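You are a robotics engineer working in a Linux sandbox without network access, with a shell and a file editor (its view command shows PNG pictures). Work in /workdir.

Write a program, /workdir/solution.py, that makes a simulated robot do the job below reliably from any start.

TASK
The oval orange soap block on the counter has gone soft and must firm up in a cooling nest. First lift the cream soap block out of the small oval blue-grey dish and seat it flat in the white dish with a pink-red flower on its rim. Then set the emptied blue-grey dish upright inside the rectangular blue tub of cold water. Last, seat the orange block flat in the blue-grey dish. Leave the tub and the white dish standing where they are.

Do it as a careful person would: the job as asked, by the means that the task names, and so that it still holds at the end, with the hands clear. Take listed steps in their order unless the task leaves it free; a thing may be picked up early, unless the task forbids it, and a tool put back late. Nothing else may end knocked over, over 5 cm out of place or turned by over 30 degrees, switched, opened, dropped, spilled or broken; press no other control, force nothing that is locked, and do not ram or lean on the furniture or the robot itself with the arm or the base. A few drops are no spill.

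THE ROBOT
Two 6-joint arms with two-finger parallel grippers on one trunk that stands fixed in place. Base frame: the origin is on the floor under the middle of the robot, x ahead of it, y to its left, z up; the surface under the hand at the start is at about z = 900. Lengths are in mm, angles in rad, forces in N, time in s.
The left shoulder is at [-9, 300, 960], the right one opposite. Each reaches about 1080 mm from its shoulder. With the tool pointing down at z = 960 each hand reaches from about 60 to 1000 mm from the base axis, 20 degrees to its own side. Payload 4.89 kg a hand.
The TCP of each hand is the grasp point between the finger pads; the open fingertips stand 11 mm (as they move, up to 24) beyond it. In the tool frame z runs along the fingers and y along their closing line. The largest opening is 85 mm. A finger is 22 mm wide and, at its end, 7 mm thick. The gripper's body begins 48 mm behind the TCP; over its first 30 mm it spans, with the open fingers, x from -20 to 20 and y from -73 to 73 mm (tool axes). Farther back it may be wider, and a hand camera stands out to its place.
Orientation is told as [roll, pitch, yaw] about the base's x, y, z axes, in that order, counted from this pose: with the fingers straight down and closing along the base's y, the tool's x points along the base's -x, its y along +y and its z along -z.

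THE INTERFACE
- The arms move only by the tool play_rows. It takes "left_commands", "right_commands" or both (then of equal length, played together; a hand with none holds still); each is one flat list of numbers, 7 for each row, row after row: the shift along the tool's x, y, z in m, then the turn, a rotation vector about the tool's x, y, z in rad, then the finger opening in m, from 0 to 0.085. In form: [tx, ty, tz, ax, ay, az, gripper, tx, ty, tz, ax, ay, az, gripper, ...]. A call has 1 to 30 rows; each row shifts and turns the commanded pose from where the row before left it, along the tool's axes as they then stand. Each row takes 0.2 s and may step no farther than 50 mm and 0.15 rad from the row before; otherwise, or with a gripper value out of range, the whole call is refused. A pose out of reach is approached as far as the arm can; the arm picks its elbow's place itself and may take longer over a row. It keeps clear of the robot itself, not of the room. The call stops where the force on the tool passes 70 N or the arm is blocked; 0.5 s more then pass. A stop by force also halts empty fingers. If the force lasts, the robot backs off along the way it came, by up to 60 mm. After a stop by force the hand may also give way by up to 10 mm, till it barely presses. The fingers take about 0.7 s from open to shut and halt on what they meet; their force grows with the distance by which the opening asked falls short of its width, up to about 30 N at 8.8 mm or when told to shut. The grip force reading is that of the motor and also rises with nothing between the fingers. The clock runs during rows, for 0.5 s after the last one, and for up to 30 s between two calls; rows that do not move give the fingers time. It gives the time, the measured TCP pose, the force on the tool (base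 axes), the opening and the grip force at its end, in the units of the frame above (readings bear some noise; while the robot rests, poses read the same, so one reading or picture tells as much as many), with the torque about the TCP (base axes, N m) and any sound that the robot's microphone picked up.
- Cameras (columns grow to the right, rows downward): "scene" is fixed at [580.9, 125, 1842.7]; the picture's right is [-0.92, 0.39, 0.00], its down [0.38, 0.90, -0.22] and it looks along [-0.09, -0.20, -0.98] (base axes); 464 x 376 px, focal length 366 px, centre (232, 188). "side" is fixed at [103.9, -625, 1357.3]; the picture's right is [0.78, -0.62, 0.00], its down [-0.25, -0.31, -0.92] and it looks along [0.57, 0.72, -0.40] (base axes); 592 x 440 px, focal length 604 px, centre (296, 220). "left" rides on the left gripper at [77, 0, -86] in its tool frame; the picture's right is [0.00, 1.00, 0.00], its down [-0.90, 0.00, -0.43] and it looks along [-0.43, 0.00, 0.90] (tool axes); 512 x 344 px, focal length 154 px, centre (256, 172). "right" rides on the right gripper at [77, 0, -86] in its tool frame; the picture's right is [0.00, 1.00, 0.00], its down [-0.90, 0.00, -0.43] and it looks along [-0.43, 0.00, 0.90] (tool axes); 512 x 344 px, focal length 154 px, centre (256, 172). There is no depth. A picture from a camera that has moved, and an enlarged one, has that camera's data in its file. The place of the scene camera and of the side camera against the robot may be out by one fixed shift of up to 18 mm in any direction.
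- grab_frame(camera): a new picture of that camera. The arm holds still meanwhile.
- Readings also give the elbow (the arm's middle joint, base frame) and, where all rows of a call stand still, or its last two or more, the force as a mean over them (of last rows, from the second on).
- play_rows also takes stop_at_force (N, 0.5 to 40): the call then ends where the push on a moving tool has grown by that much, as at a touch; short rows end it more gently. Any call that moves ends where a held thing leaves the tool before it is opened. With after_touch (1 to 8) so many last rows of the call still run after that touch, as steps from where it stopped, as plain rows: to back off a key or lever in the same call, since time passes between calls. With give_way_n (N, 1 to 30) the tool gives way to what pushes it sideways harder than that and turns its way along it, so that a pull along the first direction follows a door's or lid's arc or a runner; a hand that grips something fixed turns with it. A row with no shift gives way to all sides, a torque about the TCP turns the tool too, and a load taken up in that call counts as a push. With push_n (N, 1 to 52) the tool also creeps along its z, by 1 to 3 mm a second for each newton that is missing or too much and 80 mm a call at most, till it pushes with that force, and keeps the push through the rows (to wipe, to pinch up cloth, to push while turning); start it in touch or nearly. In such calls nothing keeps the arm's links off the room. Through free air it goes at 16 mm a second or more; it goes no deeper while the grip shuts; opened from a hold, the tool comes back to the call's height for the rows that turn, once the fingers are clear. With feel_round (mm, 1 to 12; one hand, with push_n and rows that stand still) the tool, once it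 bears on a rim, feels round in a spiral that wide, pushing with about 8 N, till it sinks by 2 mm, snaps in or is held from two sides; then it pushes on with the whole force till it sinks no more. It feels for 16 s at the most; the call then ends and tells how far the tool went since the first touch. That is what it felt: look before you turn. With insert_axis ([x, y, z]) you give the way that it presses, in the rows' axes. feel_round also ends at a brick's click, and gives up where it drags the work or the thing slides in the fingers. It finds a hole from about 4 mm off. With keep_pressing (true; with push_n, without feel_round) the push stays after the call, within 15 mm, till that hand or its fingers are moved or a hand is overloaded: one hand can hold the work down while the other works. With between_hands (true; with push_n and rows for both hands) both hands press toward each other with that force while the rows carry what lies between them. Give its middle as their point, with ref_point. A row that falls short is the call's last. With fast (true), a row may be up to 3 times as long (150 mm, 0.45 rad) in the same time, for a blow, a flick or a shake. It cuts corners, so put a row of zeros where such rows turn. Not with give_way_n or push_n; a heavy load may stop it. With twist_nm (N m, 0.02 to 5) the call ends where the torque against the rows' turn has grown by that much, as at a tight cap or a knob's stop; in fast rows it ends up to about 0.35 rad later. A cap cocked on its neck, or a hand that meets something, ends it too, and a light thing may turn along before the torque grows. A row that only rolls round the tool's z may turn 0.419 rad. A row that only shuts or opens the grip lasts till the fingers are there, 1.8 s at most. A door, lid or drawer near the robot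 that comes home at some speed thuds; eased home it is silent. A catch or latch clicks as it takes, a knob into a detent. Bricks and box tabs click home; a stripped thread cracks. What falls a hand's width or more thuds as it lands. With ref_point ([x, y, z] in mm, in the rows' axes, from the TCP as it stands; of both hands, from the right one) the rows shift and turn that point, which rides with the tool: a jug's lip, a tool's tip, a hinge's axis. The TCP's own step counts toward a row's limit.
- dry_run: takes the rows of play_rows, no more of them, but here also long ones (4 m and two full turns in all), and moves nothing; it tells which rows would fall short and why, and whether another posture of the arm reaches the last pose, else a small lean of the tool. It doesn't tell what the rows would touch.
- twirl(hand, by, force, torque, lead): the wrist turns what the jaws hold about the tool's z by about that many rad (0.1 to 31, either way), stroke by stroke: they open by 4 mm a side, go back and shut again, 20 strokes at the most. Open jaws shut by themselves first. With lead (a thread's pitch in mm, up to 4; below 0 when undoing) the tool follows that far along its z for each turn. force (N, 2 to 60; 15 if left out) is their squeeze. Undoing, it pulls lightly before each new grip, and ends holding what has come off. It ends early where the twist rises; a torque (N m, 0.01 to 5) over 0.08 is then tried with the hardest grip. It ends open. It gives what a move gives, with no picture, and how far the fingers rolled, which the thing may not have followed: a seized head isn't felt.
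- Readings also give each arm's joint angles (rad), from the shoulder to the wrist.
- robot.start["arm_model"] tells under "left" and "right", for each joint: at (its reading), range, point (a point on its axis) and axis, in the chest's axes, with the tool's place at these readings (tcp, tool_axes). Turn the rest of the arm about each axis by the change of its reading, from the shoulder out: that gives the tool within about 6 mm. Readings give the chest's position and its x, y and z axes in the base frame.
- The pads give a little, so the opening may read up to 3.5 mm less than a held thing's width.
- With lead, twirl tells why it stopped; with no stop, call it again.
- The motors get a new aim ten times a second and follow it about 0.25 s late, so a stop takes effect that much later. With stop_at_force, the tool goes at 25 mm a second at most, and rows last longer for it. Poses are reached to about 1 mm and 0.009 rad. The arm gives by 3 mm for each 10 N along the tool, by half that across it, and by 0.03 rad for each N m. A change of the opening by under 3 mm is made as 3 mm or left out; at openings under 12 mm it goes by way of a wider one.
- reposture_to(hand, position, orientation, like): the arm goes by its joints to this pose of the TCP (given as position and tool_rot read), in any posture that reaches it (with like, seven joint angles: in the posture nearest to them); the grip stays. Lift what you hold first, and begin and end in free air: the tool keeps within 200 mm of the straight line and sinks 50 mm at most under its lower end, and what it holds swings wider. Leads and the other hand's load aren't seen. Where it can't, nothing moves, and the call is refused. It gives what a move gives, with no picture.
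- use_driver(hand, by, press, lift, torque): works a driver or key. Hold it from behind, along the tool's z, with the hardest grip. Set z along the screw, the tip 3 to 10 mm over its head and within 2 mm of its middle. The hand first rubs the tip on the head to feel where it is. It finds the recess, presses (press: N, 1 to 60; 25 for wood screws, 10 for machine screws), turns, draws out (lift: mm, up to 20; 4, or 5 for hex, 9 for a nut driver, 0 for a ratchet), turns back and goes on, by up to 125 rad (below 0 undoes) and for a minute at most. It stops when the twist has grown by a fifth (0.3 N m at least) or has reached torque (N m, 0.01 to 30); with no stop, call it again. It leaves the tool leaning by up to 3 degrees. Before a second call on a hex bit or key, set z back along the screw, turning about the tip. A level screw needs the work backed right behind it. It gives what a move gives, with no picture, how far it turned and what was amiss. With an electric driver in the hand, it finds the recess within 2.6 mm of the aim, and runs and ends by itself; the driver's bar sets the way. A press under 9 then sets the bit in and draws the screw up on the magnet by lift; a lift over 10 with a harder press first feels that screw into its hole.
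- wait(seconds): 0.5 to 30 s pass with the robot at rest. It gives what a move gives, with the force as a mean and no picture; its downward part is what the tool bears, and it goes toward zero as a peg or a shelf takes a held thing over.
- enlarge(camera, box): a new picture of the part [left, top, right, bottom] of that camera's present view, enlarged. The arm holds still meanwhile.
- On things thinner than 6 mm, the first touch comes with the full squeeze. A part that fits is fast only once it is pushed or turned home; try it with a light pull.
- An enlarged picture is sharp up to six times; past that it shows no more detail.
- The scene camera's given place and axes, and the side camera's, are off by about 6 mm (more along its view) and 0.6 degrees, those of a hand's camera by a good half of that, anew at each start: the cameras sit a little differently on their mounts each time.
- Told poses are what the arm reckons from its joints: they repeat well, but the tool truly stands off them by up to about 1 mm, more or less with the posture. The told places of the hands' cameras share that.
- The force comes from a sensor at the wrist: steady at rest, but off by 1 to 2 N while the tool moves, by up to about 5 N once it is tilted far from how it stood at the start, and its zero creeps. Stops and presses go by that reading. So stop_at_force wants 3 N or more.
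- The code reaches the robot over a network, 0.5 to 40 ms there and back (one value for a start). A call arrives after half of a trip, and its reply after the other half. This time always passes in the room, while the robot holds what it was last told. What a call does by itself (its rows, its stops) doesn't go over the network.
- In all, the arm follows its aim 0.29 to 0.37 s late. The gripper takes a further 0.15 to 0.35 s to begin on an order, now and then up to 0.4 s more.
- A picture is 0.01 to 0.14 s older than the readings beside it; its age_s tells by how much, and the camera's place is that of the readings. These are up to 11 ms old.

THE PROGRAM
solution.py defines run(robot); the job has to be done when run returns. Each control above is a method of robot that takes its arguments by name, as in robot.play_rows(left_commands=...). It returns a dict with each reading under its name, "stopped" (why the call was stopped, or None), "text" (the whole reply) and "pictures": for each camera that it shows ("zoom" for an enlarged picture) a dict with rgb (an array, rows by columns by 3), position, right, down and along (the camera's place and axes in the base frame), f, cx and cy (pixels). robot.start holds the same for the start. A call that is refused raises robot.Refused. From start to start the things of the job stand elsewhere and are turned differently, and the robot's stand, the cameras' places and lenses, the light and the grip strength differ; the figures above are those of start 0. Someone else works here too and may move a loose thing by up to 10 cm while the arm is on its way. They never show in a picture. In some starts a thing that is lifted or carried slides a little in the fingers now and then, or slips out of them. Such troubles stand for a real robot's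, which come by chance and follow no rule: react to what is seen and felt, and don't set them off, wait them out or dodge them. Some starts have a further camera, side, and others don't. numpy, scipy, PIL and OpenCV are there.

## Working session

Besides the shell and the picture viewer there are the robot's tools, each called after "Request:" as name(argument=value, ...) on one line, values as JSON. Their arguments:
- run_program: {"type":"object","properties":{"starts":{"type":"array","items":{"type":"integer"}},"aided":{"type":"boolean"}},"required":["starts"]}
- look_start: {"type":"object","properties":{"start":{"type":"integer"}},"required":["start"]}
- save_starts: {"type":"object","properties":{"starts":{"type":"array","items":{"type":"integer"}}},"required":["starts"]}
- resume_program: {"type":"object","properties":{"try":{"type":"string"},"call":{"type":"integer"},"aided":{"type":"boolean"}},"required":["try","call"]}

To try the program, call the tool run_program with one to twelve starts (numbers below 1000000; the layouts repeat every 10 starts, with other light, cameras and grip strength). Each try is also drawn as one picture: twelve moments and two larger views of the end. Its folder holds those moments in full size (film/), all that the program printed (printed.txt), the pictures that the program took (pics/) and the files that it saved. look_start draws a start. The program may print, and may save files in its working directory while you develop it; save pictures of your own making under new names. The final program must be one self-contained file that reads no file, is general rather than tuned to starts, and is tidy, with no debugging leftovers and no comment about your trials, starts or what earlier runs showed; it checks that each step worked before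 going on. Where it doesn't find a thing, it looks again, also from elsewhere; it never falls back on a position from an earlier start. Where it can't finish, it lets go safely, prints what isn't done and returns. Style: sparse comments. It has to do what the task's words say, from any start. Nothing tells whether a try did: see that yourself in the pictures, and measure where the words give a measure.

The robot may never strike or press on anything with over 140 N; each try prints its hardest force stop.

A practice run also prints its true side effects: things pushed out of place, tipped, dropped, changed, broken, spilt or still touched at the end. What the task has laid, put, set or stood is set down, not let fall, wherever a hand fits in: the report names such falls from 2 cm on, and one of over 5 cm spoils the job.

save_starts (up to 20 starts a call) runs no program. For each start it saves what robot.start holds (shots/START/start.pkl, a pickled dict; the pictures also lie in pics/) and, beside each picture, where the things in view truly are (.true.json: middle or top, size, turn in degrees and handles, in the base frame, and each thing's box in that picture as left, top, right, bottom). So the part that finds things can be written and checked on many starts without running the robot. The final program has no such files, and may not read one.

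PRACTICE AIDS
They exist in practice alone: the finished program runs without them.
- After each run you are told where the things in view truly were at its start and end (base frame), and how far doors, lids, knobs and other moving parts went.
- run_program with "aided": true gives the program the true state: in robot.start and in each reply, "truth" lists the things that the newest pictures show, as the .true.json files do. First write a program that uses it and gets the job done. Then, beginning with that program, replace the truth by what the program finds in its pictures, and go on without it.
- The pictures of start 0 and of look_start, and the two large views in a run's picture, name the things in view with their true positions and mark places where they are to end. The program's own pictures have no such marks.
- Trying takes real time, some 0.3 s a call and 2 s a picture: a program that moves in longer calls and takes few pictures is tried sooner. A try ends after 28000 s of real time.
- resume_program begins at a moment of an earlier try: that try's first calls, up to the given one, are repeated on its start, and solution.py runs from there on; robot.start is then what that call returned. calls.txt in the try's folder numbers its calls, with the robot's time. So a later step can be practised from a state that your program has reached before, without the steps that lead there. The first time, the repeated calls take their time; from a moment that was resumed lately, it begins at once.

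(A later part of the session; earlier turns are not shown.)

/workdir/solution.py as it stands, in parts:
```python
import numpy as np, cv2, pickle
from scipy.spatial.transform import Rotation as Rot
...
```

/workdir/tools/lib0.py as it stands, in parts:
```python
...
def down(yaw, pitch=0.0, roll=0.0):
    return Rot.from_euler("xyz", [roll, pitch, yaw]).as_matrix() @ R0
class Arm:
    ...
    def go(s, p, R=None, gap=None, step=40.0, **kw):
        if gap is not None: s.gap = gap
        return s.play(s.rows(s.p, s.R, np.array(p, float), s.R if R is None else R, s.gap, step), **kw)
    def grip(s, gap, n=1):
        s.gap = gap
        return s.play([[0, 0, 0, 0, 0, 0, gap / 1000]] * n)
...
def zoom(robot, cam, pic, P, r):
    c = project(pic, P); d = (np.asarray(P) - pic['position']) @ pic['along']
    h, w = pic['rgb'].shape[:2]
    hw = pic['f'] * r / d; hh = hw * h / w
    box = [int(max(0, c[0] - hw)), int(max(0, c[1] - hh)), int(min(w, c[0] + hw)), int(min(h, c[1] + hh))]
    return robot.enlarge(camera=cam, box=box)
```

View /workdir/out/a.png

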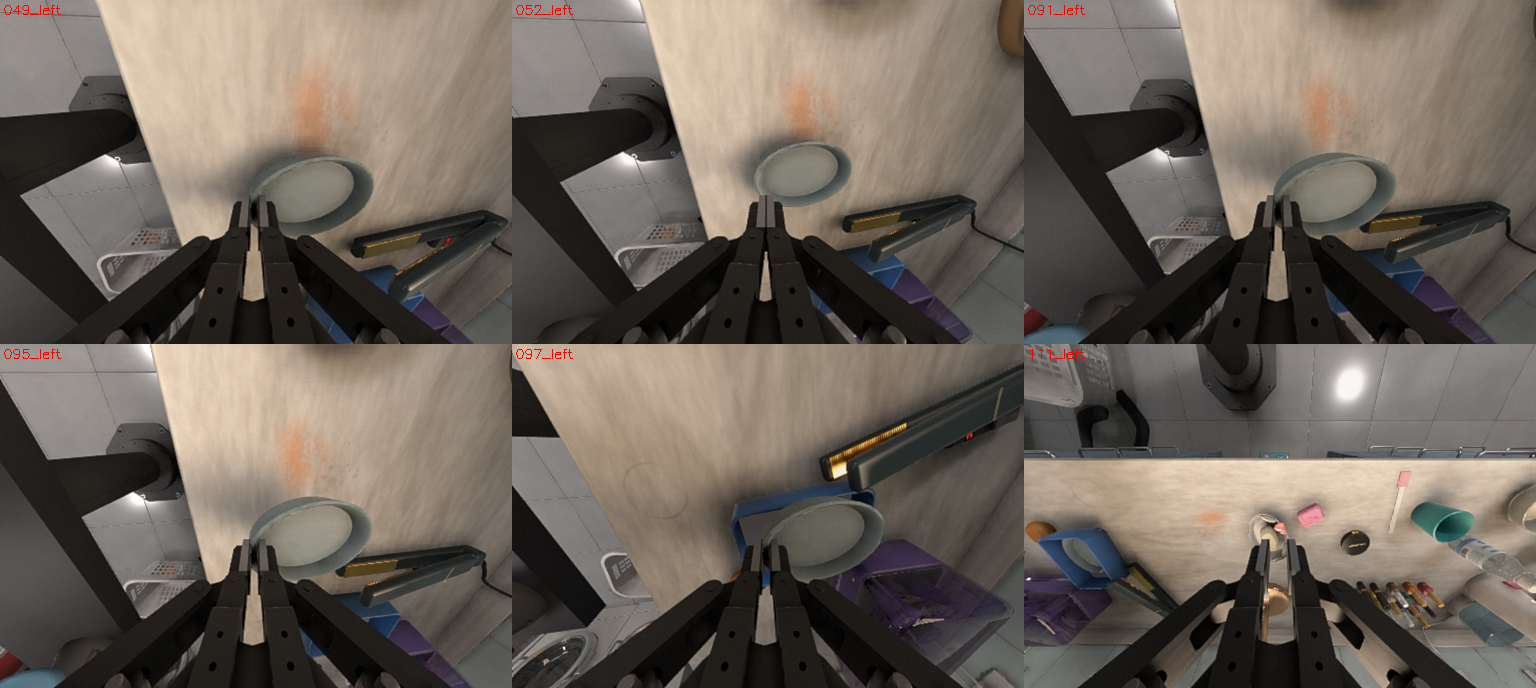

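View /workdir/runs/004_start0/film.png

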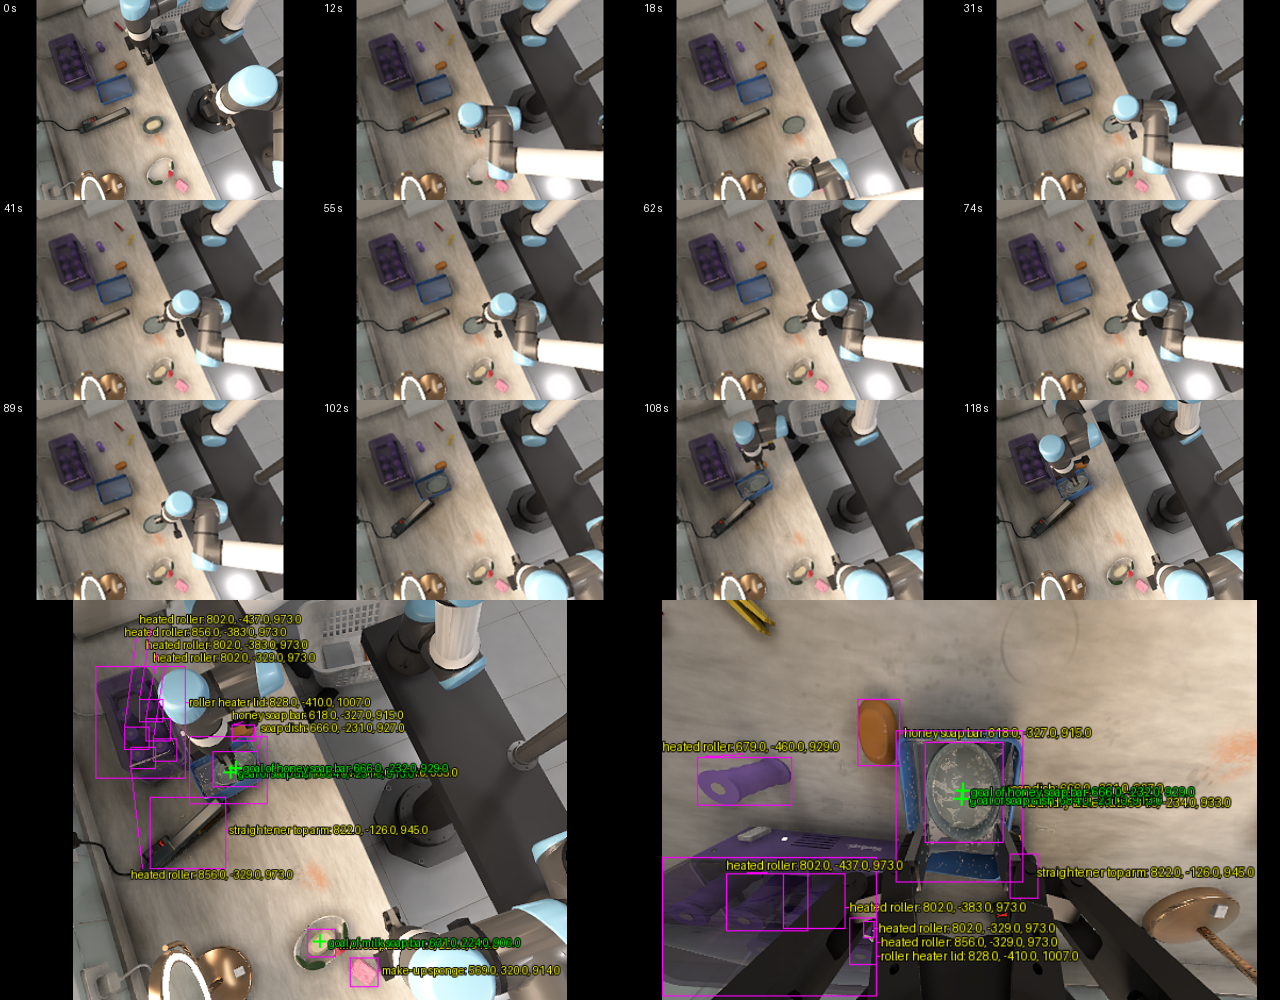

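```bash
cd /workdir; cp tools/lib0.py solution.py; cat >> solution.py <<'E'
def wrap(a, per=np.pi):
    return (a + per / 2) % per - per / 2
N = dict(cream='milk soap bar', orange='honey soap bar', dish='soap dish', tub='tablet tub', white='flower dish')
OFF = dict(cream=0, orange=0, dish=np.pi / 2, tub=0, white=np.pi / 2)
def run(robot):
    st = {'last': robot.start}
    T, rec = {}, []
    def upd(r):
        for t in r.get('truth', []): T[t['name']] = dict(t, at=st['last']['time_s'])
    upd(robot.start)
    L, Rr = Arm(robot, 'left', st), Arm(robot, 'right', st)
    pos = lambda n: np.array(T[N[n]].get('centre', T[N[n]].get('top')), float)
    yaw = lambda n: wrap(np.radians(T[N[n]]['yaw']) + OFF[n])
    mount = {}
    for a in (L, Rr):
        p = robot.start['pictures'][a.side]
        mount[a.side] = (a.R.T @ (p['position'] - a.p), a.R.T @ np.array([p['right'], p['down'], p['along']]).T, p)
    def cam(a):
        o, M, p = mount[a.side]; M = a.R @ M
        return dict(p, position=a.p + a.R @ o, right=M[:, 0], down=M[:, 1], along=M[:, 2])
    def shot(tag, a, n=None, r=120, P=None):
        if isinstance(a, str):
            f = robot.grab_frame(camera=a); pic = f['pictures'][a]
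        elif n is None:
            f = robot.grab_frame(camera=a.side); pic = f['pictures'][a.side]
        else:
            f = zoom(robot, a.side, cam(a), pos(n) if P is None else P, r); pic = f['pictures']['zoom']
        upd(f)
        d = dict(tag=tag, thing=n, pic=pic, truth={k: dict(v) for k, v in T.items()}, t=st['last']['time_s'])
        if not isinstance(a, str): d.update(side=a.side, p=a.p, R=a.R, gap=st['last'][a.side + '_finger_gap'])
        rec.append(d)
    def say(tag, a, n):
        r = st['last']; k = a.side
        print(tag, n, r['time_s'], r[k + '_position'], 'gap', r[k + '_finger_gap'], 'Fz', r[k + '_force'][2], '|', [T[N[n]].get(x) for x in ('centre', 'yaw', 'tilt', 'foot_top_z', 'at')])
    def park(a):
        s = 1 if a is L else -1
        a.go([a.p[0], a.p[1], max(a.p[2], 1080)])
        a.go([430, s * 380, 1190], down(0), step=48)
    def refresh():
        shot('scene', 'scene')
    def pinch_R(u, lean, flip):
        R = down(np.arctan2(u[1], u[0]) + np.pi / 2 + flip * np.pi)
        return Rot.from_rotvec(np.cross([0, 0, 1.0], u) * lean).as_matrix() @ R
    def held(a, lo, hi):
        return lo < st['last'][a.side + '_finger_gap'] < hi
    def soap(a, n, dest, gap, ztcp, zset):
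        for attempt in range(5):
            a.go([a.p[0], a.p[1], max(a.p[2], 1030)]); refresh()
            P, y = pos(n), yaw(n)
            a.go([P[0], P[1], 1030], down(y), gap=gap); shot('close', a, n, 130); shot('wide', a)
            if np.linalg.norm(pos(n) - P) > 3: say('moved', a, n); continue
            if T[N[n]]['tilt'] > 20 or P[2] < 890: say('odd', a, n); return
            z = P[2] + ztcp
            a.go([P[0], P[1], z + 45], down(y)); shot('hover', a, n, 110)
            if np.linalg.norm(pos(n) - P) > 3: say('moved hover', a, n); continue
            a.go([P[0], P[1], z], down(y), step=5, stop_at_force=5); shot('at', a, n, 90)
            if np.linalg.norm(pos(n) - P) > 3: say('moved at', a, n); continue
            a.grip(30, 1); say('grip', a, n); shot('gripped', a, n, 90)
            a.go([P[0], P[1], 1015], step=15); shot('lifted', a, n, 90, a.p + a.R[:, 2] * 14); say('lifted', a, n)
            if not held(a, 34, 44): a.grip(gap); continue
            Q, b = pos(dest), yaw(dest)
            u = np.array([np.cos(b), np.sin(b), 0])
            a.go(np.r_[(Q + 45 * u)[:2], 1015], down(b), step=25); shot('target', a, dest, 150); say('target', a, n)
            if not held(a, 34, 44): a.grip(gap); continue
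            Q, b = pos(dest), yaw(dest)
            a.go(np.r_[Q[:2], zset + 35], down(b), step=15); shot('over', a, dest, 130); say('over', a, n)
            if not held(a, 34, 44): a.grip(gap); continue
            a.go(np.r_[Q[:2], zset + 15], down(b), step=10)
            a.go(np.r_[Q[:2], zset - 6], down(b), step=2, stop_at_force=3.5); shot('set', a, dest, 120); say('set', a, n)
            a.grip(45, 2); a.go(np.r_[Q[:2], 1030]); shot('done', a, dest, 130); say('done', a, n)
            return
    def dish(a):
        lean = 0.26
        for attempt in range(5):
            a.go([a.p[0], a.p[1], max(a.p[2], 1030)]); refresh()
            P, y = pos('dish'), yaw('dish')
            a.go([P[0], P[1], 1030], down(y), gap=20); shot('close', a, 'dish', 130)
            if np.linalg.norm(pos('dish') - P) > 3: say('moved', a, 'dish'); continue
            if T[N['dish']]['tilt'] > 10 or P[2] < 890: say('odd', a, 'dish'); return
            u = -np.array([np.cos(y), np.sin(y), 0]); b = yaw('tub'); flip = int(b < 0)
            R = pinch_R(u, lean, flip)
            tcp = P + u * 52 + [0, 0, 4.3] - R[:, 2] * 24
            a.go(tcp + [0, 0, 88], R)
            a.go(tcp - R[:, 2] * 35, R); shot('hover', a, 'dish', 110)
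            if np.linalg.norm(pos('dish') - P) > 3: say('moved hover', a, 'dish'); continue
            a.go(tcp, R, step=5, stop_at_force=5); shot('at', a, 'dish', 100)
            if np.linalg.norm(pos('dish') - P) > 3: say('moved at', a, 'dish'); a.go(tcp - R[:, 2] * 35, R); continue
            a.grip(0, 1); shot('gripped', a, 'dish', 100); say('grip', a, 'dish')
            rel = R.T @ (P - tcp)
            a.go(np.r_[tcp[:2], 1030], R, step=12); shot('lifted', a, 'dish', 100, a.p + a.R @ rel); say('lifted', a, 'dish')
            if not held(a, 2.5, 12): a.grip(20); continue
            Q = pos('tub'); u = -np.array([np.cos(b), np.sin(b), 0]); R = pinch_R(u, lean, flip)
            tcp = np.r_[(Q - 10 * u)[:2], 918] - R @ rel
            a.go(np.r_[(tcp - 60 * R[:, 0])[:2], 1030], R, step=20); shot('target', a, 'tub', 190); say('target', a, 'dish')
            if not held(a, 2.5, 12): a.grip(20); continue
            a.go(np.r_[tcp[:2], 1030], R, step=20); a.go(np.r_[tcp[:2], 1005], R, step=20); shot('over', a, 'tub', 170); say('over', a, 'dish')
            if not held(a, 2.5, 12): a.grip(20); continue
            if np.linalg.norm(pos('tub') - Q) > 3: print('TUB MOVED', Q, pos('tub')); return
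            a.go(tcp + [0, 0, 12], R, step=5, stop_at_force=3.5)
            a.go(tcp - [0, 0, 5], R, step=2, stop_at_force=3.5); shot('set', a, 'tub', 150); say('set', a, 'dish')
            a.grip(14, 2); a.go(a.p - R[:, 2] * 45, step=10); a.go(np.r_[a.p[:2], 1030]); a.go(np.r_[Q[:2], 1030], down(b)); shot('done', a, 'tub', 170); say('done', a, 'dish')
            return
    try:
        for a, s in ((L, 1), (Rr, -1)):
            a.go([500, s * 230, 1190], down(0, -0.2))
        for a in (L, Rr): shot('survey', a)
        refresh(); park(Rr)
        for a, n in ((L, 'white'), (L, 'dish')):
            for y in (-np.pi / 2, 0, np.pi / 2):
                a.go(np.r_[pos(n)[:2], 1030], down(y)); shot('flip', a, n, 130) if y else None
            a.go(a.p, down(0))
        soap(L, 'cream', 'white', 46, 14, 933); park(L)
        for a, n in ((Rr, 'tub'),):
            for y in (-np.pi / 2, 0, np.pi / 2):
                a.go(np.r_[pos(n)[:2], 1040], down(y)); shot('flip', a, n, 170) if y else None
            a.go(a.p, down(0))
        dish(Rr); soap(Rr, 'orange', 'dish', 48, 13, 948); park(Rr); refresh()
    finally:
        pickle.dump(rec, open('rec.pkl', 'wb'))
E
```

```text
(no output)
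```

Request:
run_program(starts=[0,1,2,3], aided=true)

```text
start 0: the program ran to its end; ended at 140 s after 116 calls; force stops 0; side effects: none; picture: runs/005_start0/film.png
truly, at the start (base frame, mm): milk soap bar middle [580.0, 20.0, 929.0], turned 178.0 degrees; flower dish top [631.0, 224.0, 906.0], turned 108.0 degrees; soap dish middle [580.0, 20.0, 914.0], turned 90.0 degrees; tablet tub top [691.0, -216.0, 904.0], turned 177.0 degrees; honey soap bar middle [618.0, -327.0, 915.0], turned 4.0 degrees; grey dish top [580.0, 20.0, 916.0], turned 90.0 degrees; laundry tablet tub middle [691.0, -216.0, 925.0], turned 177.0 degrees; clothes peg jaw middle [517.0, -448.0, 905.0], turned to -0.0 degrees (shut 0.0, open 11.0); clothes peg middle [522.0, -452.0, 905.0], turned -130.0 degrees; heated roller middle [802.0, -329.0, 973.0], turned -90.0 degrees; heated roller middle [679.0, -460.0, 929.0], turned -90.0 degrees; straightener top arm middle [773.0, -90.0, 945.0], turned to 9.0 degrees (shut 0.0, open 9.0); heated roller middle [802.0, -383.0, 973.0], turned -90.0 degrees; roller heater lid middle [828.0, -410.0, 1007.0], turned to -0.0 degrees (shut 0.0, open 100.0); heated roller middle [802.0, -437.0, 973.0], turned -90.0 degrees; clothes peg middle [552.0, -549.0, 905.0], turned -70.0 degrees
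truly, at the end (base frame, mm): milk soap bar middle [631.0, 225.0, 919.0], turned -162.0 degrees; flower dish top [631.0, 224.0, 906.0], turned 108.0 degrees; soap dish middle [700.0, -216.0, 918.0], turned 87.0 degrees; tablet tub top [691.0, -216.0, 904.0], turned 177.0 degrees; honey soap bar middle [700.0, -216.0, 935.0], turned -3.0 degrees; grey dish top [700.0, -216.0, 920.0], turned 87.0 degrees; clothes peg jaw middle [517.0, -448.0, 905.0], turned to -0.0 degrees (shut 0.0, open 11.0); clothes peg middle [522.0, -452.0, 905.0], turned -130.0 degrees; make-up sponge middle [569.0, 320.0, 914.0]; mask spatula middle [548.0, 520.0, 902.0], turned -85.0 degrees; clothes peg jaw middle [546.0, -551.0, 905.0], turned to -0.0 degrees (shut 0.0, open 11.0); clothes peg middle [552.0, -549.0, 905.0], turned -70.0 degrees; face powder compact lid middle [649.0, 440.0, 915.0], turned to -0.0 degrees (shut 0.0, open 150.0); mixing cup middle [569.0, 590.0, 935.0], turned -90.0 degrees; face powder compact middle [649.0, 440.0, 905.0], turned -78.0 degrees; heated roller middle [679.0, -460.0, 929.0], turned -90.0 degrees
truly, parts that move: clothes peg jaw turns from 0 (shut) to 11 (open) degrees: -0 at the start, -0 to -0 on the way, -0 at the end; straightener top arm turns from 0 (shut) to 9 (open) degrees: 9 at the start, 9 to 9 on the way, 9 at the end; roller heater lid turns from 0 (shut) to 100 (open) degrees: -0 at the start, -0 to -0 on the way, -0 at the end; make-up mirror head turns from -35 (shut) to 35 (open) degrees: 0 at the start, 0 to 0 on the way, 0 at the end; face powder compact lid turns from 0 (shut) to 150 (open) degrees: -0 at the start, -0 to -0 on the way, -0 at the end; clothes peg jaw turns from 0 (shut) to 11 (open) degrees: -0 at the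 start, -0 to -0 on the way, -0 at the end; clothes peg jaw turns from 0 (shut) to 11 (open) degrees: -0 at the start, -0 to -0 on the way, -0 at the end; make-up mirror switch turns from -7 (shut) to 7 (open) degrees: -7 at the start, -7 to -7 on the way, -7 at the end
[631.0, 224.0, 954.0], -162.0, 0, [941.0, 967.0], 45.3]
STOP stopped in row 10 (left hand): the force on the tool changed by as much as was asked; the commanded pose now lies on the row's line, as far along as the tool got
set cream 49.2 [630.9, 224.4, 933.4] gap 39.1 Fz 1.4 | [[631.0, 225.0, 919.0], -162.0, 0, [906.0, 932.0], 49.2]
done cream 51.9 [630.8, 223.6, 1029.8] gap 45.2 Fz -0.3 | [[631.0, 225.0, 919.0], -162.0, 0, [906.0, 932.0], 51.9]
grip dish 78.6 [521.9, 20.0, 941.8] gap 5.5 Fz 0.9 | [[579.0, 20.0, 915.0], 90.0, 0, [900.0, 929.0], 78.6]
STOP stopped in row 8 (right hand): the held thing left the tool; the commanded pose is now the measured one
lifted dish 80.8 [521.9, 20.4, 1028.8] gap 0.0 Fz 0.2 | [[554.0, 25.0, 914.0], 81.0, 0, [900.0, 929.0], 80.8]
grip dish 94.5 [496.3, 34.2, 941.0] gap 5.5 Fz 1.9 | [[552.0, 25.0, 915.0], 81.0, 2, [899.0, 932.0], 94.5]
lifted dish 96.8 [496.7, 34.2, 1030.1] gap 5.5 Fz -0.2 | [[553.0, 25.0, 1005.0], 81.0, 2, [988.0, 1021.0], 96.8]
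target dish 100.0 [646.1, -153.3, 1029.8] gap 5.5 Fz -1.2 | [[703.0, -156.0, 1004.0], 87.0, 2, [988.0, 1021.0], 100.0]
over dish 102.7 [642.3, -213.4, 1004.5] gap 5.5 Fz -0.5 | [[699.0, -216.0, 979.0], 87.0, 1, [963.0, 995.0], 102.7]
STOP stopped in row 9 (right hand): the force on the tool changed by as much as was asked; the commanded pose now lies on the row's line, as far along as the tool got
set dish 107.8 [642.7, -213.5, 944.7] gap 5.5 Fz 1.2 | [[700.0, -216.0, 919.0], 87.0, 1, [903.0, 935.0], 107.8]
done dish 115.4 [692.1, -215.8, 1029.4] gap 14.1 Fz 0.4 | [[700.0, -216.0, 918.0], 87.0, 0, [904.0, 933.0], 115.4]
grip orange 123.9 [618.3, -327.3, 928.9] gap 38.0 Fz 0.6 | [[618.0, -327.0, 915.0], 4.0, 0, [900.0, 930.0], 121.7]
lifted orange 125.9 [617.3, -326.9, 1014.5] gap 38.0 Fz -1.5 | [[617.0, -327.0, 1001.0], 4.0, 0, [986.0, 1016.0], 125.9]
target orange 128.0 [744.8, -217.9, 1014.9] gap 38.0 Fz -0.4 | [[745.0, -218.0, 1001.0], -3.0, 0, [986.0, 1016.0], 128.0]
over orange 129.6 [699.9, -215.4, 982.5] gap 38.0 Fz -0.7 | [[699.0, -215.0, 969.0], -3.0, 0, [953.0, 984.0], 129.6]
STOP stopped in row 10 (right hand): the force on the tool changed by as much as was asked; the commanded pose now lies on the row's line, as far along as the tool got
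set orange 133.2 [700.2, -216.7, 949.0] gap 38.0 Fz 1.5 | [[700.0, -217.0, 935.0], -3.0, 0, [920.0, 950.0], 133.2]
done orange 136.1 [700.0, -215.7, 1030.2] gap 45.2 Fz -0.1 | [[700.0, -216.0, 935.0], -3.0, 0, [920.0, 950.0], 136.1]

start 1: the program ran to its end; ended at 123 s after 102 calls; force stops 0; side effects: none; picture: runs/005_start1/film.png
truly, at the start (base frame, mm): milk soap bar middle [530.0, 120.0, 929.0], turned 178.0 degrees; flower dish top [451.0, 261.0, 906.0], turned -29.0 degrees; soap dish middle [530.0, 120.0, 914.0], turned 90.0 degrees; tablet tub top [511.0, -135.0, 904.0], turned -175.0 degrees; honey soap bar middle [590.0, -262.0, 915.0], turned 128.0 degrees; grey dish top [530.0, 120.0, 916.0], turned 90.0 degrees; make-up sponge middle [519.0, 420.0, 914.0]; flowered soap dish middle [451.0, 261.0, 912.0], turned -29.0 degrees; make-up mirror head middle [819.0, 310.0, 1150.0], turned to 0.0 degrees (shut -35.0, open 35.0); laundry tablet tub middle [511.0, -135.0, 925.0], turned -175.0 degrees; make-up mirror switch middle [773.0, 310.0, 925.0], turned to -7.0 degrees (shut -7.0, open 7.0); face powder compact lid middle [599.0, 540.0, 915.0], turned to -0.0 degrees (shut 0.0, open 150.0); face powder compact middle [599.0, 540.0, 905.0], turned -78.0 degrees; make-up mirror middle [819.0, 310.0, 1025.0], turned -90.0 degrees; clothes peg jaw middle [467.0, -348.0, 905.0], turned to -0.0 degrees (shut 0.0, open 11.0); clothes peg middle [472.0, -352.0, 905.0], turned -130.0 degrees
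truly, at the end (base frame, mm): milk soap bar middle [451.0, 262.0, 919.0], turned -119.0 degrees; flower dish top [451.0, 261.0, 906.0], turned -29.0 degrees; soap dish middle [521.0, -134.0, 918.0], turned 95.0 degrees; tablet tub top [511.0, -135.0, 904.0], turned -175.0 degrees; honey soap bar middle [522.0, -134.0, 935.0], turned -176.0 degrees; grey dish top [521.0, -134.0, 920.0], turned 95.0 degrees; clothes peg jaw middle [467.0, -348.0, 905.0], turned to -0.0 degrees (shut 0.0, open 11.0); clothes peg middle [472.0, -352.0, 905.0], turned -130.0 degrees; make-up sponge middle [519.0, 420.0, 914.0]; clothes peg jaw middle [496.0, -451.0, 905.0], turned to -0.0 degrees (shut 0.0, open 11.0); clothes peg middle [502.0, -449.0, 905.0], turned -70.0 degrees; flowered soap dish middle [451.0, 261.0, 912.0], turned -29.0 degrees; heated roller middle [629.0, -360.0, 929.0], turned -90.0 degrees; face powder compact lid middle [599.0, 540.0, 915.0], turned to -0.0 degrees (shut 0.0, open 150.0); face powder compact middle [599.0, 540.0, 905.0], turned -78.0 degrees; laundry tablet tub middle [511.0, -135.0, 925.0], turned -175.0 degrees
truly, parts that move: make-up mirror head turns from -35 (shut) to 35 (open) degrees: 0 at the start, 0 to 0 on the way, 0 at the end; make-up mirror switch turns from -7 (shut) to 7 (open) degrees: -7 at the start, -7 to -7 on the way, -7 at the end; face powder compact lid turns from 0 (shut) to 150 (open) degrees: -0 at the start, -0 to -0 on the way, -0 at the end; clothes peg jaw turns from 0 (shut) to 11 (open) degrees: -0 at the start, -0 to -0 on the way, -0 at the end; straightener top arm turns from 0 (shut) to 9 (open) degrees: 9 at the start, 9 to 9 on the way, 9 at the end; roller heater lid turns from 0 (shut) to 100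 (open) degrees: -0 at the start, -0 to -0 on the way, -0 at the end; clothes peg jaw turns from 0 (shut) to 11 (open) degrees: -0 at the start, -0 to -0 on the way, -0 at the end; clothes peg jaw turns from 0 (shut) to 11 (open) degrees: -0 at the start, -0 to -0 on the way, -0 at the end
[916.0, 942.0], 35.9]
lifted cream 39.5 [530.4, 120.4, 1014.0] gap 39.6 Fz -0.9 | [[531.0, 120.0, 1000.0], 178.0, 0, [987.0, 1013.0], 39.5]
target cream 41.8 [472.9, 299.4, 1015.2] gap 39.6 Fz -1.2 | [[473.0, 300.0, 1001.0], -119.0, 0, [988.0, 1015.0], 41.8]
over cream 43.5 [451.0, 261.7, 967.9] gap 39.6 Fz -0.9 | [[452.0, 262.0, 954.0], -119.0, 1, [940.0, 967.0], 43.5]
STOP stopped in row 10 (left hand): the force on the tool changed by as much as was asked; the commanded pose now lies on the row's line, as far along as the tool got
set cream 47.2 [450.8, 261.7, 933.0] gap 39.6 Fz 0.0 | [[451.0, 262.0, 919.0], -119.0, 0, [906.0, 932.0], 47.2]
done cream 49.9 [450.5, 260.3, 1030.3] gap 44.6 Fz -0.2 | [[451.0, 262.0, 919.0], -119.0, 0, [906.0, 932.0], 49.9]
grip dish 78.3 [471.7, 120.2, 941.4] gap 5.8 Fz 0.6 | [[529.0, 120.0, 914.0], 90.0, 0, [900.0, 929.0], 78.3]
lifted dish 80.6 [472.1, 120.6, 1029.5] gap 5.8 Fz -0.9 | [[529.0, 121.0, 1002.0], 90.0, 0, [988.0, 1017.0], 80.6]
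target dish 84.5 [466.2, -199.2, 1030.3] gap 5.8 Fz -0.8 | [[524.0, -195.0, 1004.0], 95.0, 1, [989.0, 1019.0], 84.5]
over dish 87.0 [463.1, -139.0, 1005.0] gap 5.8 Fz -0.4 | [[521.0, -134.0, 978.0], 95.0, 0, [963.0, 993.0], 87.0]
STOP stopped in row 9 (right hand): the force on the tool changed by as much as was asked; the commanded pose now lies on the row's line, as far along as the tool got
set dish 92.3 [463.6, -139.1, 945.4] gap 5.8 Fz 0.4 | [[521.0, -134.0, 919.0], 95.0, 0, [904.0, 933.0], 92.3]
done dish 99.5 [511.3, -134.1, 1029.7] gap 14.0 Fz -0.6 | [[521.0, -134.0, 918.0], 95.0, 0, [904.0, 933.0], 99.5]
grip orange 107.8 [589.8, -261.9, 928.9] gap 38.2 Fz 0.7 | [[590.0, -262.0, 915.0], 128.0, 0, [900.0, 930.0], 106.5]
lifted orange 109.7 [589.8, -261.7, 1014.4] gap 38.2 Fz -1.3 | [[590.0, -262.0, 1001.0], 128.0, 0, [986.0, 1016.0], 109.7]
target orange 112.0 [566.1, -129.9, 1014.4] gap 38.2 Fz -1.2 | [[566.0, -130.0, 1001.0], -176.0, 0, [986.0, 1016.0], 112.0]
over orange 113.5 [521.1, -134.8, 983.3] gap 38.2 Fz -0.9 | [[521.0, -135.0, 970.0], -176.0, 0, [955.0, 985.0], 113.5]
STOP stopped in row 10 (right hand): the force on the tool changed by as much as was asked; the commanded pose now lies on the row's line, as far along as the tool got
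set orange 117.3 [521.3, -134.1, 949.1] gap 38.2 Fz 0.4 | [[522.0, -134.0, 935.0], -176.0, 1, [920.0, 950.0], 117.3]
done orange 120.5 [521.2, -134.3, 1030.1] gap 44.6 Fz -0.6 | [[522.0, -134.0, 935.0], -176.0, 0, [920.0, 950.0], 120.5]

start 2: the program ran to its end; ended at 124 s after 109 calls; force stops 0; side effects: none; picture: runs/005_start2/film.png
truly, at the start (base frame, mm): milk soap bar middle [480.0, 70.0, 929.0], turned 178.0 degrees; flower dish top [581.0, 299.0, 906.0], turned -151.0 degrees; soap dish middle [480.0, 70.0, 914.0], turned 90.0 degrees; tablet tub top [451.0, -148.0, 904.0], turned 10.0 degrees; honey soap bar middle [495.0, -298.0, 915.0], turned -121.0 degrees; grey dish top [480.0, 70.0, 916.0], turned 90.0 degrees; make-up mirror head middle [769.0, 260.0, 1150.0], turned to 0.0 degrees (shut -35.0, open 35.0); laundry tablet tub middle [451.0, -148.0, 925.0], turned 10.0 degrees; heated roller middle [702.0, -279.0, 973.0], turned -90.0 degrees; flowered soap dish middle [581.0, 299.0, 912.0], turned -151.0 degrees; heated roller middle [702.0, -333.0, 973.0], turned -90.0 degrees; heated roller middle [579.0, -410.0, 929.0], turned -90.0 degrees; roller heater lid middle [728.0, -360.0, 1007.0], turned to -0.0 degrees (shut 0.0, open 100.0); clothes peg jaw middle [417.0, -398.0, 905.0], turned to -0.0 degrees (shut 0.0, open 11.0); clothes peg middle [422.0, -402.0, 905.0], turned -130.0 degrees; heated roller middle [702.0, -387.0, 973.0], turned -90.0 degrees
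truly, at the end (base frame, mm): milk soap bar middle [581.0, 299.0, 919.0], turned 119.0 degrees; flower dish top [581.0, 299.0, 906.0], turned -151.0 degrees; soap dish middle [461.0, -146.0, 918.0], turned 100.0 degrees; tablet tub top [451.0, -148.0, 904.0], turned 10.0 degrees; honey soap bar middle [461.0, -146.0, 935.0], turned -170.0 degrees; grey dish top [461.0, -146.0, 920.0], turned 100.0 degrees; make-up sponge middle [469.0, 370.0, 914.0]; clothes peg jaw middle [417.0, -398.0, 905.0], turned to -0.0 degrees (shut 0.0, open 11.0); clothes peg middle [422.0, -402.0, 905.0], turned -130.0 degrees; heated roller middle [579.0, -410.0, 929.0], turned -90.0 degrees; clothes peg middle [452.0, -499.0, 905.0], turned -70.0 degrees; clothes peg jaw middle [446.0, -501.0, 905.0], turned to -0.0 degrees (shut 0.0, open 11.0); face powder compact lid middle [549.0, 490.0, 915.0], turned to -0.0 degrees (shut 0.0, open 150.0); face powder compact middle [549.0, 490.0, 905.0], turned -78.0 degrees; flowered soap dish middle [581.0, 299.0, 912.0], turned -151.0 degrees; mask spatula middle [448.0, 570.0, 902.0], turned -85.0 degrees
truly, parts that move: make-up mirror head turns from -35 (shut) to 35 (open) degrees: 0 at the start, 0 to 0 on the way, 0 at the end; roller heater lid turns from 0 (shut) to 100 (open) degrees: -0 at the start, -0 to -0 on the way, -0 at the end; clothes peg jaw turns from 0 (shut) to 11 (open) degrees: -0 at the start, -0 to -0 on the way, -0 at the end; clothes peg jaw turns from 0 (shut) to 11 (open) degrees: -0 at the start, -0 to -0 on the way, -0 at the end; clothes peg jaw turns from 0 (shut) to 11 (open) degrees: -0 at the start, -0 to -0 on the way, -0 at the end; make-up mirror switch turns from -7 (shut) to 7 (open) degrees: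 -7 at the start, -7 to -7 on the way, -7 at the end; face powder compact lid turns from 0 (shut) to 150 (open) degrees: -0 at the start, -0 to -0 on the way, -0 at the end; straightener top arm turns from 0 (shut) to 9 (open) degrees: 9 at the start, 9 to 9 on the way, 9 at the end
0, 1013.0], 39.1]
target cream 41.8 [603.4, 260.0, 1016.2] gap 39.1 Fz -0.7 | [[603.0, 261.0, 1002.0], 119.0, 0, [989.0, 1015.0], 41.8]
over cream 43.5 [580.9, 298.4, 968.0] gap 39.1 Fz -0.4 | [[581.0, 299.0, 954.0], 119.0, 0, [940.0, 967.0], 43.5]
STOP stopped in row 10 (left hand): the force on the tool changed by as much as was asked; the commanded pose now lies on the row's line, as far along as the tool got
set cream 47.4 [581.1, 299.1, 933.2] gap 39.1 Fz 0.3 | [[581.0, 300.0, 919.0], 119.0, 0, [906.0, 932.0], 47.4]
done cream 50.1 [580.0, 299.1, 1030.0] gap 45.1 Fz 0.2 | [[581.0, 299.0, 919.0], 119.0, 0, [906.0, 932.0], 50.1]
grip dish 76.2 [422.0, 70.3, 940.8] gap 5.5 Fz 0.8 | [[479.0, 71.0, 914.0], 91.0, 0, [900.0, 929.0], 76.2]
lifted dish 78.4 [421.4, 69.8, 1030.3] gap 5.5 Fz -1.1 | [[479.0, 70.0, 1004.0], 90.0, 0, [989.0, 1018.0], 78.4]
target dish 82.4 [414.1, -214.7, 1030.6] gap 5.5 Fz -1.3 | [[471.0, -205.0, 1004.0], 100.0, 0, [990.0, 1019.0], 82.4]
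over dish 84.8 [403.5, -156.6, 1005.6] gap 5.5 Fz -0.6 | [[460.0, -146.0, 979.0], 100.0, 0, [965.0, 994.0], 84.8]
STOP stopped in row 9 (right hand): the force on the tool changed by as much as was asked; the commanded pose now lies on the row's line, as far along as the tool got
set dish 89.9 [404.2, -156.5, 944.6] gap 5.5 Fz 0.3 | [[461.0, -146.0, 919.0], 100.0, 0, [904.0, 933.0], 89.9]
done dish 97.2 [451.0, -148.0, 1030.3] gap 13.9 Fz -0.3 | [[461.0, -146.0, 918.0], 100.0, 0, [904.0, 933.0], 97.2]
moved hover orange 101.3 [495.9, -297.0, 972.9] gap 48.0 Fz 0.1 | [[448.0, -272.0, 915.0], -122.0, 0, [900.0, 930.0], 101.3]
grip orange 109.3 [444.9, -269.5, 928.9] gap 37.9 Fz 3.2 | [[445.0, -270.0, 915.0], -122.0, 0, [900.0, 930.0], 107.3]
lifted orange 111.2 [444.8, -270.8, 1014.3] gap 37.9 Fz -0.8 | [[444.0, -271.0, 1001.0], -122.0, 0, [986.0, 1016.0], 111.2]
target orange 113.4 [505.4, -137.4, 1014.6] gap 37.9 Fz -0.2 | [[505.0, -137.0, 1001.0], -171.0, 0, [986.0, 1016.0], 113.4]
over orange 114.9 [461.4, -145.9, 982.7] gap 37.9 Fz -0.5 | [[461.0, -146.0, 969.0], -170.0, 0, [954.0, 984.0], 114.9]
STOP stopped in row 10 (right hand): the force on the tool changed by as much as was asked; the commanded pose now lies on the row's line, as far along as the tool got
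set orange 118.5 [461.3, -145.6, 948.7] gap 37.9 Fz 1.2 | [[461.0, -146.0, 935.0], -171.0, 0, [920.0, 950.0], 118.5]
done orange 121.3 [461.0, -145.7, 1030.2] gap 44.9 Fz -0.4 | [[461.0, -146.0, 935.0], -170.0, 0, [920.0, 950.0], 121.3]

start 3: the program ran to its end; ended at 125 s after 109 calls; force stops 0; side effects: none; picture: runs/005_start3/film.png
truly, at the start (base frame, mm): milk soap bar middle [580.0, 70.0, 929.0], turned 178.0 degrees; flower dish top [641.0, 284.0, 906.0], turned 91.0 degrees; soap dish middle [580.0, 70.0, 914.0], turned 90.0 degrees; tablet tub top [698.0, -162.0, 904.0], turned -3.0 degrees; honey soap bar middle [642.0, -260.0, 915.0], turned -12.0 degrees; grey dish top [580.0, 70.0, 916.0], turned 90.0 degrees; laundry tablet tub middle [698.0, -162.0, 925.0], turned -3.0 degrees; make-up sponge middle [569.0, 370.0, 914.0]; flowered soap dish middle [641.0, 284.0, 912.0], turned 91.0 degrees; heated roller middle [802.0, -279.0, 973.0], turned -90.0 degrees; clothes peg jaw middle [517.0, -398.0, 905.0], turned to -0.0 degrees (shut 0.0, open 11.0); clothes peg middle [522.0, -402.0, 905.0], turned -130.0 degrees; heated roller middle [679.0, -410.0, 929.0], turned -90.0 degrees; heated roller middle [802.0, -333.0, 973.0], turned -90.0 degrees; roller heater lid middle [828.0, -360.0, 1007.0], turned to -0.0 degrees (shut 0.0, open 100.0); heated roller middle [802.0, -387.0, 973.0], turned -90.0 degrees
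truly, at the end (base frame, mm): milk soap bar middle [642.0, 284.0, 919.0], turned -179.0 degrees; flower dish top [641.0, 284.0, 906.0], turned 91.0 degrees; soap dish middle [708.0, -162.0, 918.0], turned 88.0 degrees; tablet tub top [698.0, -162.0, 904.0], turned -3.0 degrees; honey soap bar middle [708.0, -162.0, 935.0], turned -2.0 degrees; grey dish top [708.0, -162.0, 920.0], turned 88.0 degrees; clothes peg jaw middle [517.0, -398.0, 905.0], turned to -0.0 degrees (shut 0.0, open 11.0); clothes peg middle [522.0, -402.0, 905.0], turned -130.0 degrees; make-up sponge middle [569.0, 370.0, 914.0]; clothes peg jaw middle [546.0, -501.0, 905.0], turned to -0.0 degrees (shut 0.0, open 11.0); clothes peg middle [552.0, -499.0, 905.0], turned -70.0 degrees; mask spatula middle [548.0, 570.0, 902.0], turned -85.0 degrees; heated roller middle [679.0, -410.0, 929.0], turned -90.0 degrees; flowered soap dish middle [641.0, 284.0, 912.0], turned 91.0 degrees; face powder compact lid middle [649.0, 490.0, 915.0], turned to -0.0 degrees (shut 0.0, open 150.0); face powder compact middle [649.0, 490.0, 905.0], turned -78.0 degrees
truly, parts that move: clothes peg jaw turns from 0 (shut) to 11 (open) degrees: -0 at the start, -0 to -0 on the way, -0 at the end; roller heater lid turns from 0 (shut) to 100 (open) degrees: -0 at the start, -0 to -0 on the way, -0 at the end; make-up mirror head turns from -35 (shut) to 35 (open) degrees: 0 at the start, 0 to 0 on the way, 0 at the end; clothes peg jaw turns from 0 (shut) to 11 (open) degrees: -0 at the start, -0 to -0 on the way, -0 at the end; clothes peg jaw turns from 0 (shut) to 11 (open) degrees: -0 at the start, -0 to -0 on the way, -0 at the end; face powder compact lid turns from 0 (shut) to 150 (open) degrees: -0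 at the start, -0 to -0 on the way, -0 at the end; make-up mirror switch turns from -7 (shut) to 7 (open) degrees: -7 at the start, -7 to -7 on the way, -7 at the end; straightener top arm turns from 0 (shut) to 9 (open) degrees: 9 at the start, 9 to 9 on the way, 9 at the end
7 [640.8, 282.9, 968.2] gap 39.6 Fz 0.1 | [[641.0, 283.0, 952.0], -179.0, 1, [938.0, 966.0], 41.7]
STOP stopped in row 10 (left hand): the force on the tool changed by as much as was asked; the commanded pose now lies on the row's line, as far along as the tool got
set cream 45.4 [641.6, 283.6, 935.9] gap 39.6 Fz 1.1 | [[642.0, 284.0, 919.0], -179.0, 2, [906.0, 933.0], 45.4]
done cream 48.1 [640.6, 285.4, 1030.1] gap 45.6 Fz -0.2 | [[642.0, 284.0, 919.0], -179.0, 0, [906.0, 932.0], 48.1]
moved hover dish 70.2 [512.7, 69.8, 975.2] gap 19.9 Fz 0.7 | [[574.0, 83.0, 914.0], 91.0, 0, [900.0, 929.0], 70.2]
grip dish 82.0 [499.4, 121.9, 941.3] gap 6.0 Fz 1.8 | [[556.0, 123.0, 914.0], 92.0, 0, [900.0, 929.0], 82.0]
lifted dish 84.3 [498.7, 120.9, 1029.5] gap 6.0 Fz -0.4 | [[556.0, 122.0, 1003.0], 92.0, 0, [988.0, 1018.0], 84.3]
target dish 87.7 [651.9, -100.9, 1029.7] gap 6.0 Fz -0.2 | [[709.0, -104.0, 1003.0], 88.0, 0, [988.0, 1017.0], 87.7]
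over dish 90.0 [649.6, -159.6, 1005.4] gap 6.0 Fz 0.0 | [[707.0, -163.0, 979.0], 88.0, 0, [964.0, 993.0], 90.0]
STOP stopped in row 9 (right hand): the force on the tool changed by as much as was asked; the commanded pose now lies on the row's line, as far along as the tool got
set dish 95.0 [650.1, -159.3, 945.3] gap 6.0 Fz 1.8 | [[708.0, -162.0, 918.0], 88.0, 0, [904.0, 933.0], 95.0]
done dish 102.1 [698.4, -161.9, 1030.2] gap 13.9 Fz 0.4 | [[707.0, -162.0, 918.0], 88.0, 0, [904.0, 933.0], 102.1]
STOP stopped in row 10 (right hand): the force on the tool changed by as much as was asked; the commanded pose now lies on the row's line, as far along as the tool got
grip orange 110.2 [642.2, -260.0, 929.7] gap 37.9 Fz 0.5 | [[642.0, -260.0, 915.0], -12.0, 0, [900.0, 930.0], 108.2]
lifted orange 112.0 [641.7, -260.1, 1014.2] gap 37.9 Fz -1.0 | [[642.0, -260.0, 1000.0], -12.0, 1, [985.0, 1015.0], 112.0]
target orange 113.9 [752.7, -162.8, 1015.8] gap 37.9 Fz -0.7 | [[753.0, -163.0, 1001.0], -2.0, 0, [986.0, 1016.0], 113.9]
over orange 115.3 [708.5, -162.7, 982.9] gap 37.9 Fz -1.0 | [[708.0, -162.0, 968.0], -2.0, 0, [953.0, 984.0], 115.3]
STOP stopped in row 10 (right hand): the force on the tool changed by as much as was asked; the commanded pose now lies on the row's line, as far along as the tool got
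set orange 118.8 [708.0, -162.0, 949.6] gap 37.9 Fz 1.3 | [[708.0, -162.0, 935.0], -2.0, 0, [920.0, 950.0], 118.8]
done orange 121.5 [707.4, -162.1, 1030.1] gap 45.1 Fz 0.0 | [[708.0, -162.0, 935.0], -2.0, 0, [920.0, 950.0], 121.5]
```

```bash
cd /workdir; python3 - <<'E'
s=open('solution.py').read()
s=s.replace("import numpy as np, cv2, pickle","import numpy as np, cv2, pickle, builtins\ndef print(*a):\n    with open('log.txt', 'a') as f: builtins.print(*a, file=f)")
s=s.replace("if np.linalg.norm(pos(n) - P) > 3: say('moved hover', a, n); continue","if np.linalg.norm(pos(n) - P) > 3: say('moved hover', a, n); continue")
open('solution.py','w').write(s)
E
cp solution.py tools/aided1.py; ls runs/005_start0; grep -h -i -E "moved|left the" runs/005_start*/printed.txt | cut -c1-170
```

```text
calls.txt
film
film.png
pics
printed.txt
rec.pkl
solution.py
STOP stopped in row 8 (right hand): the held thing left the tool; the commanded pose is now the measured one
moved hover orange 101.3 [495.9, -297.0, 972.9] gap 48.0 Fz 0.1 | [[448.0, -272.0, 915.0], -122.0, 0, [900.0, 930.0], 101.3]
moved hover dish 70.2 [512.7, 69.8, 975.2] gap 19.9 Fz 0.7 | [[574.0, 83.0, 914.0], 91.0, 0, [900.0, 929.0], 70.2]
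```

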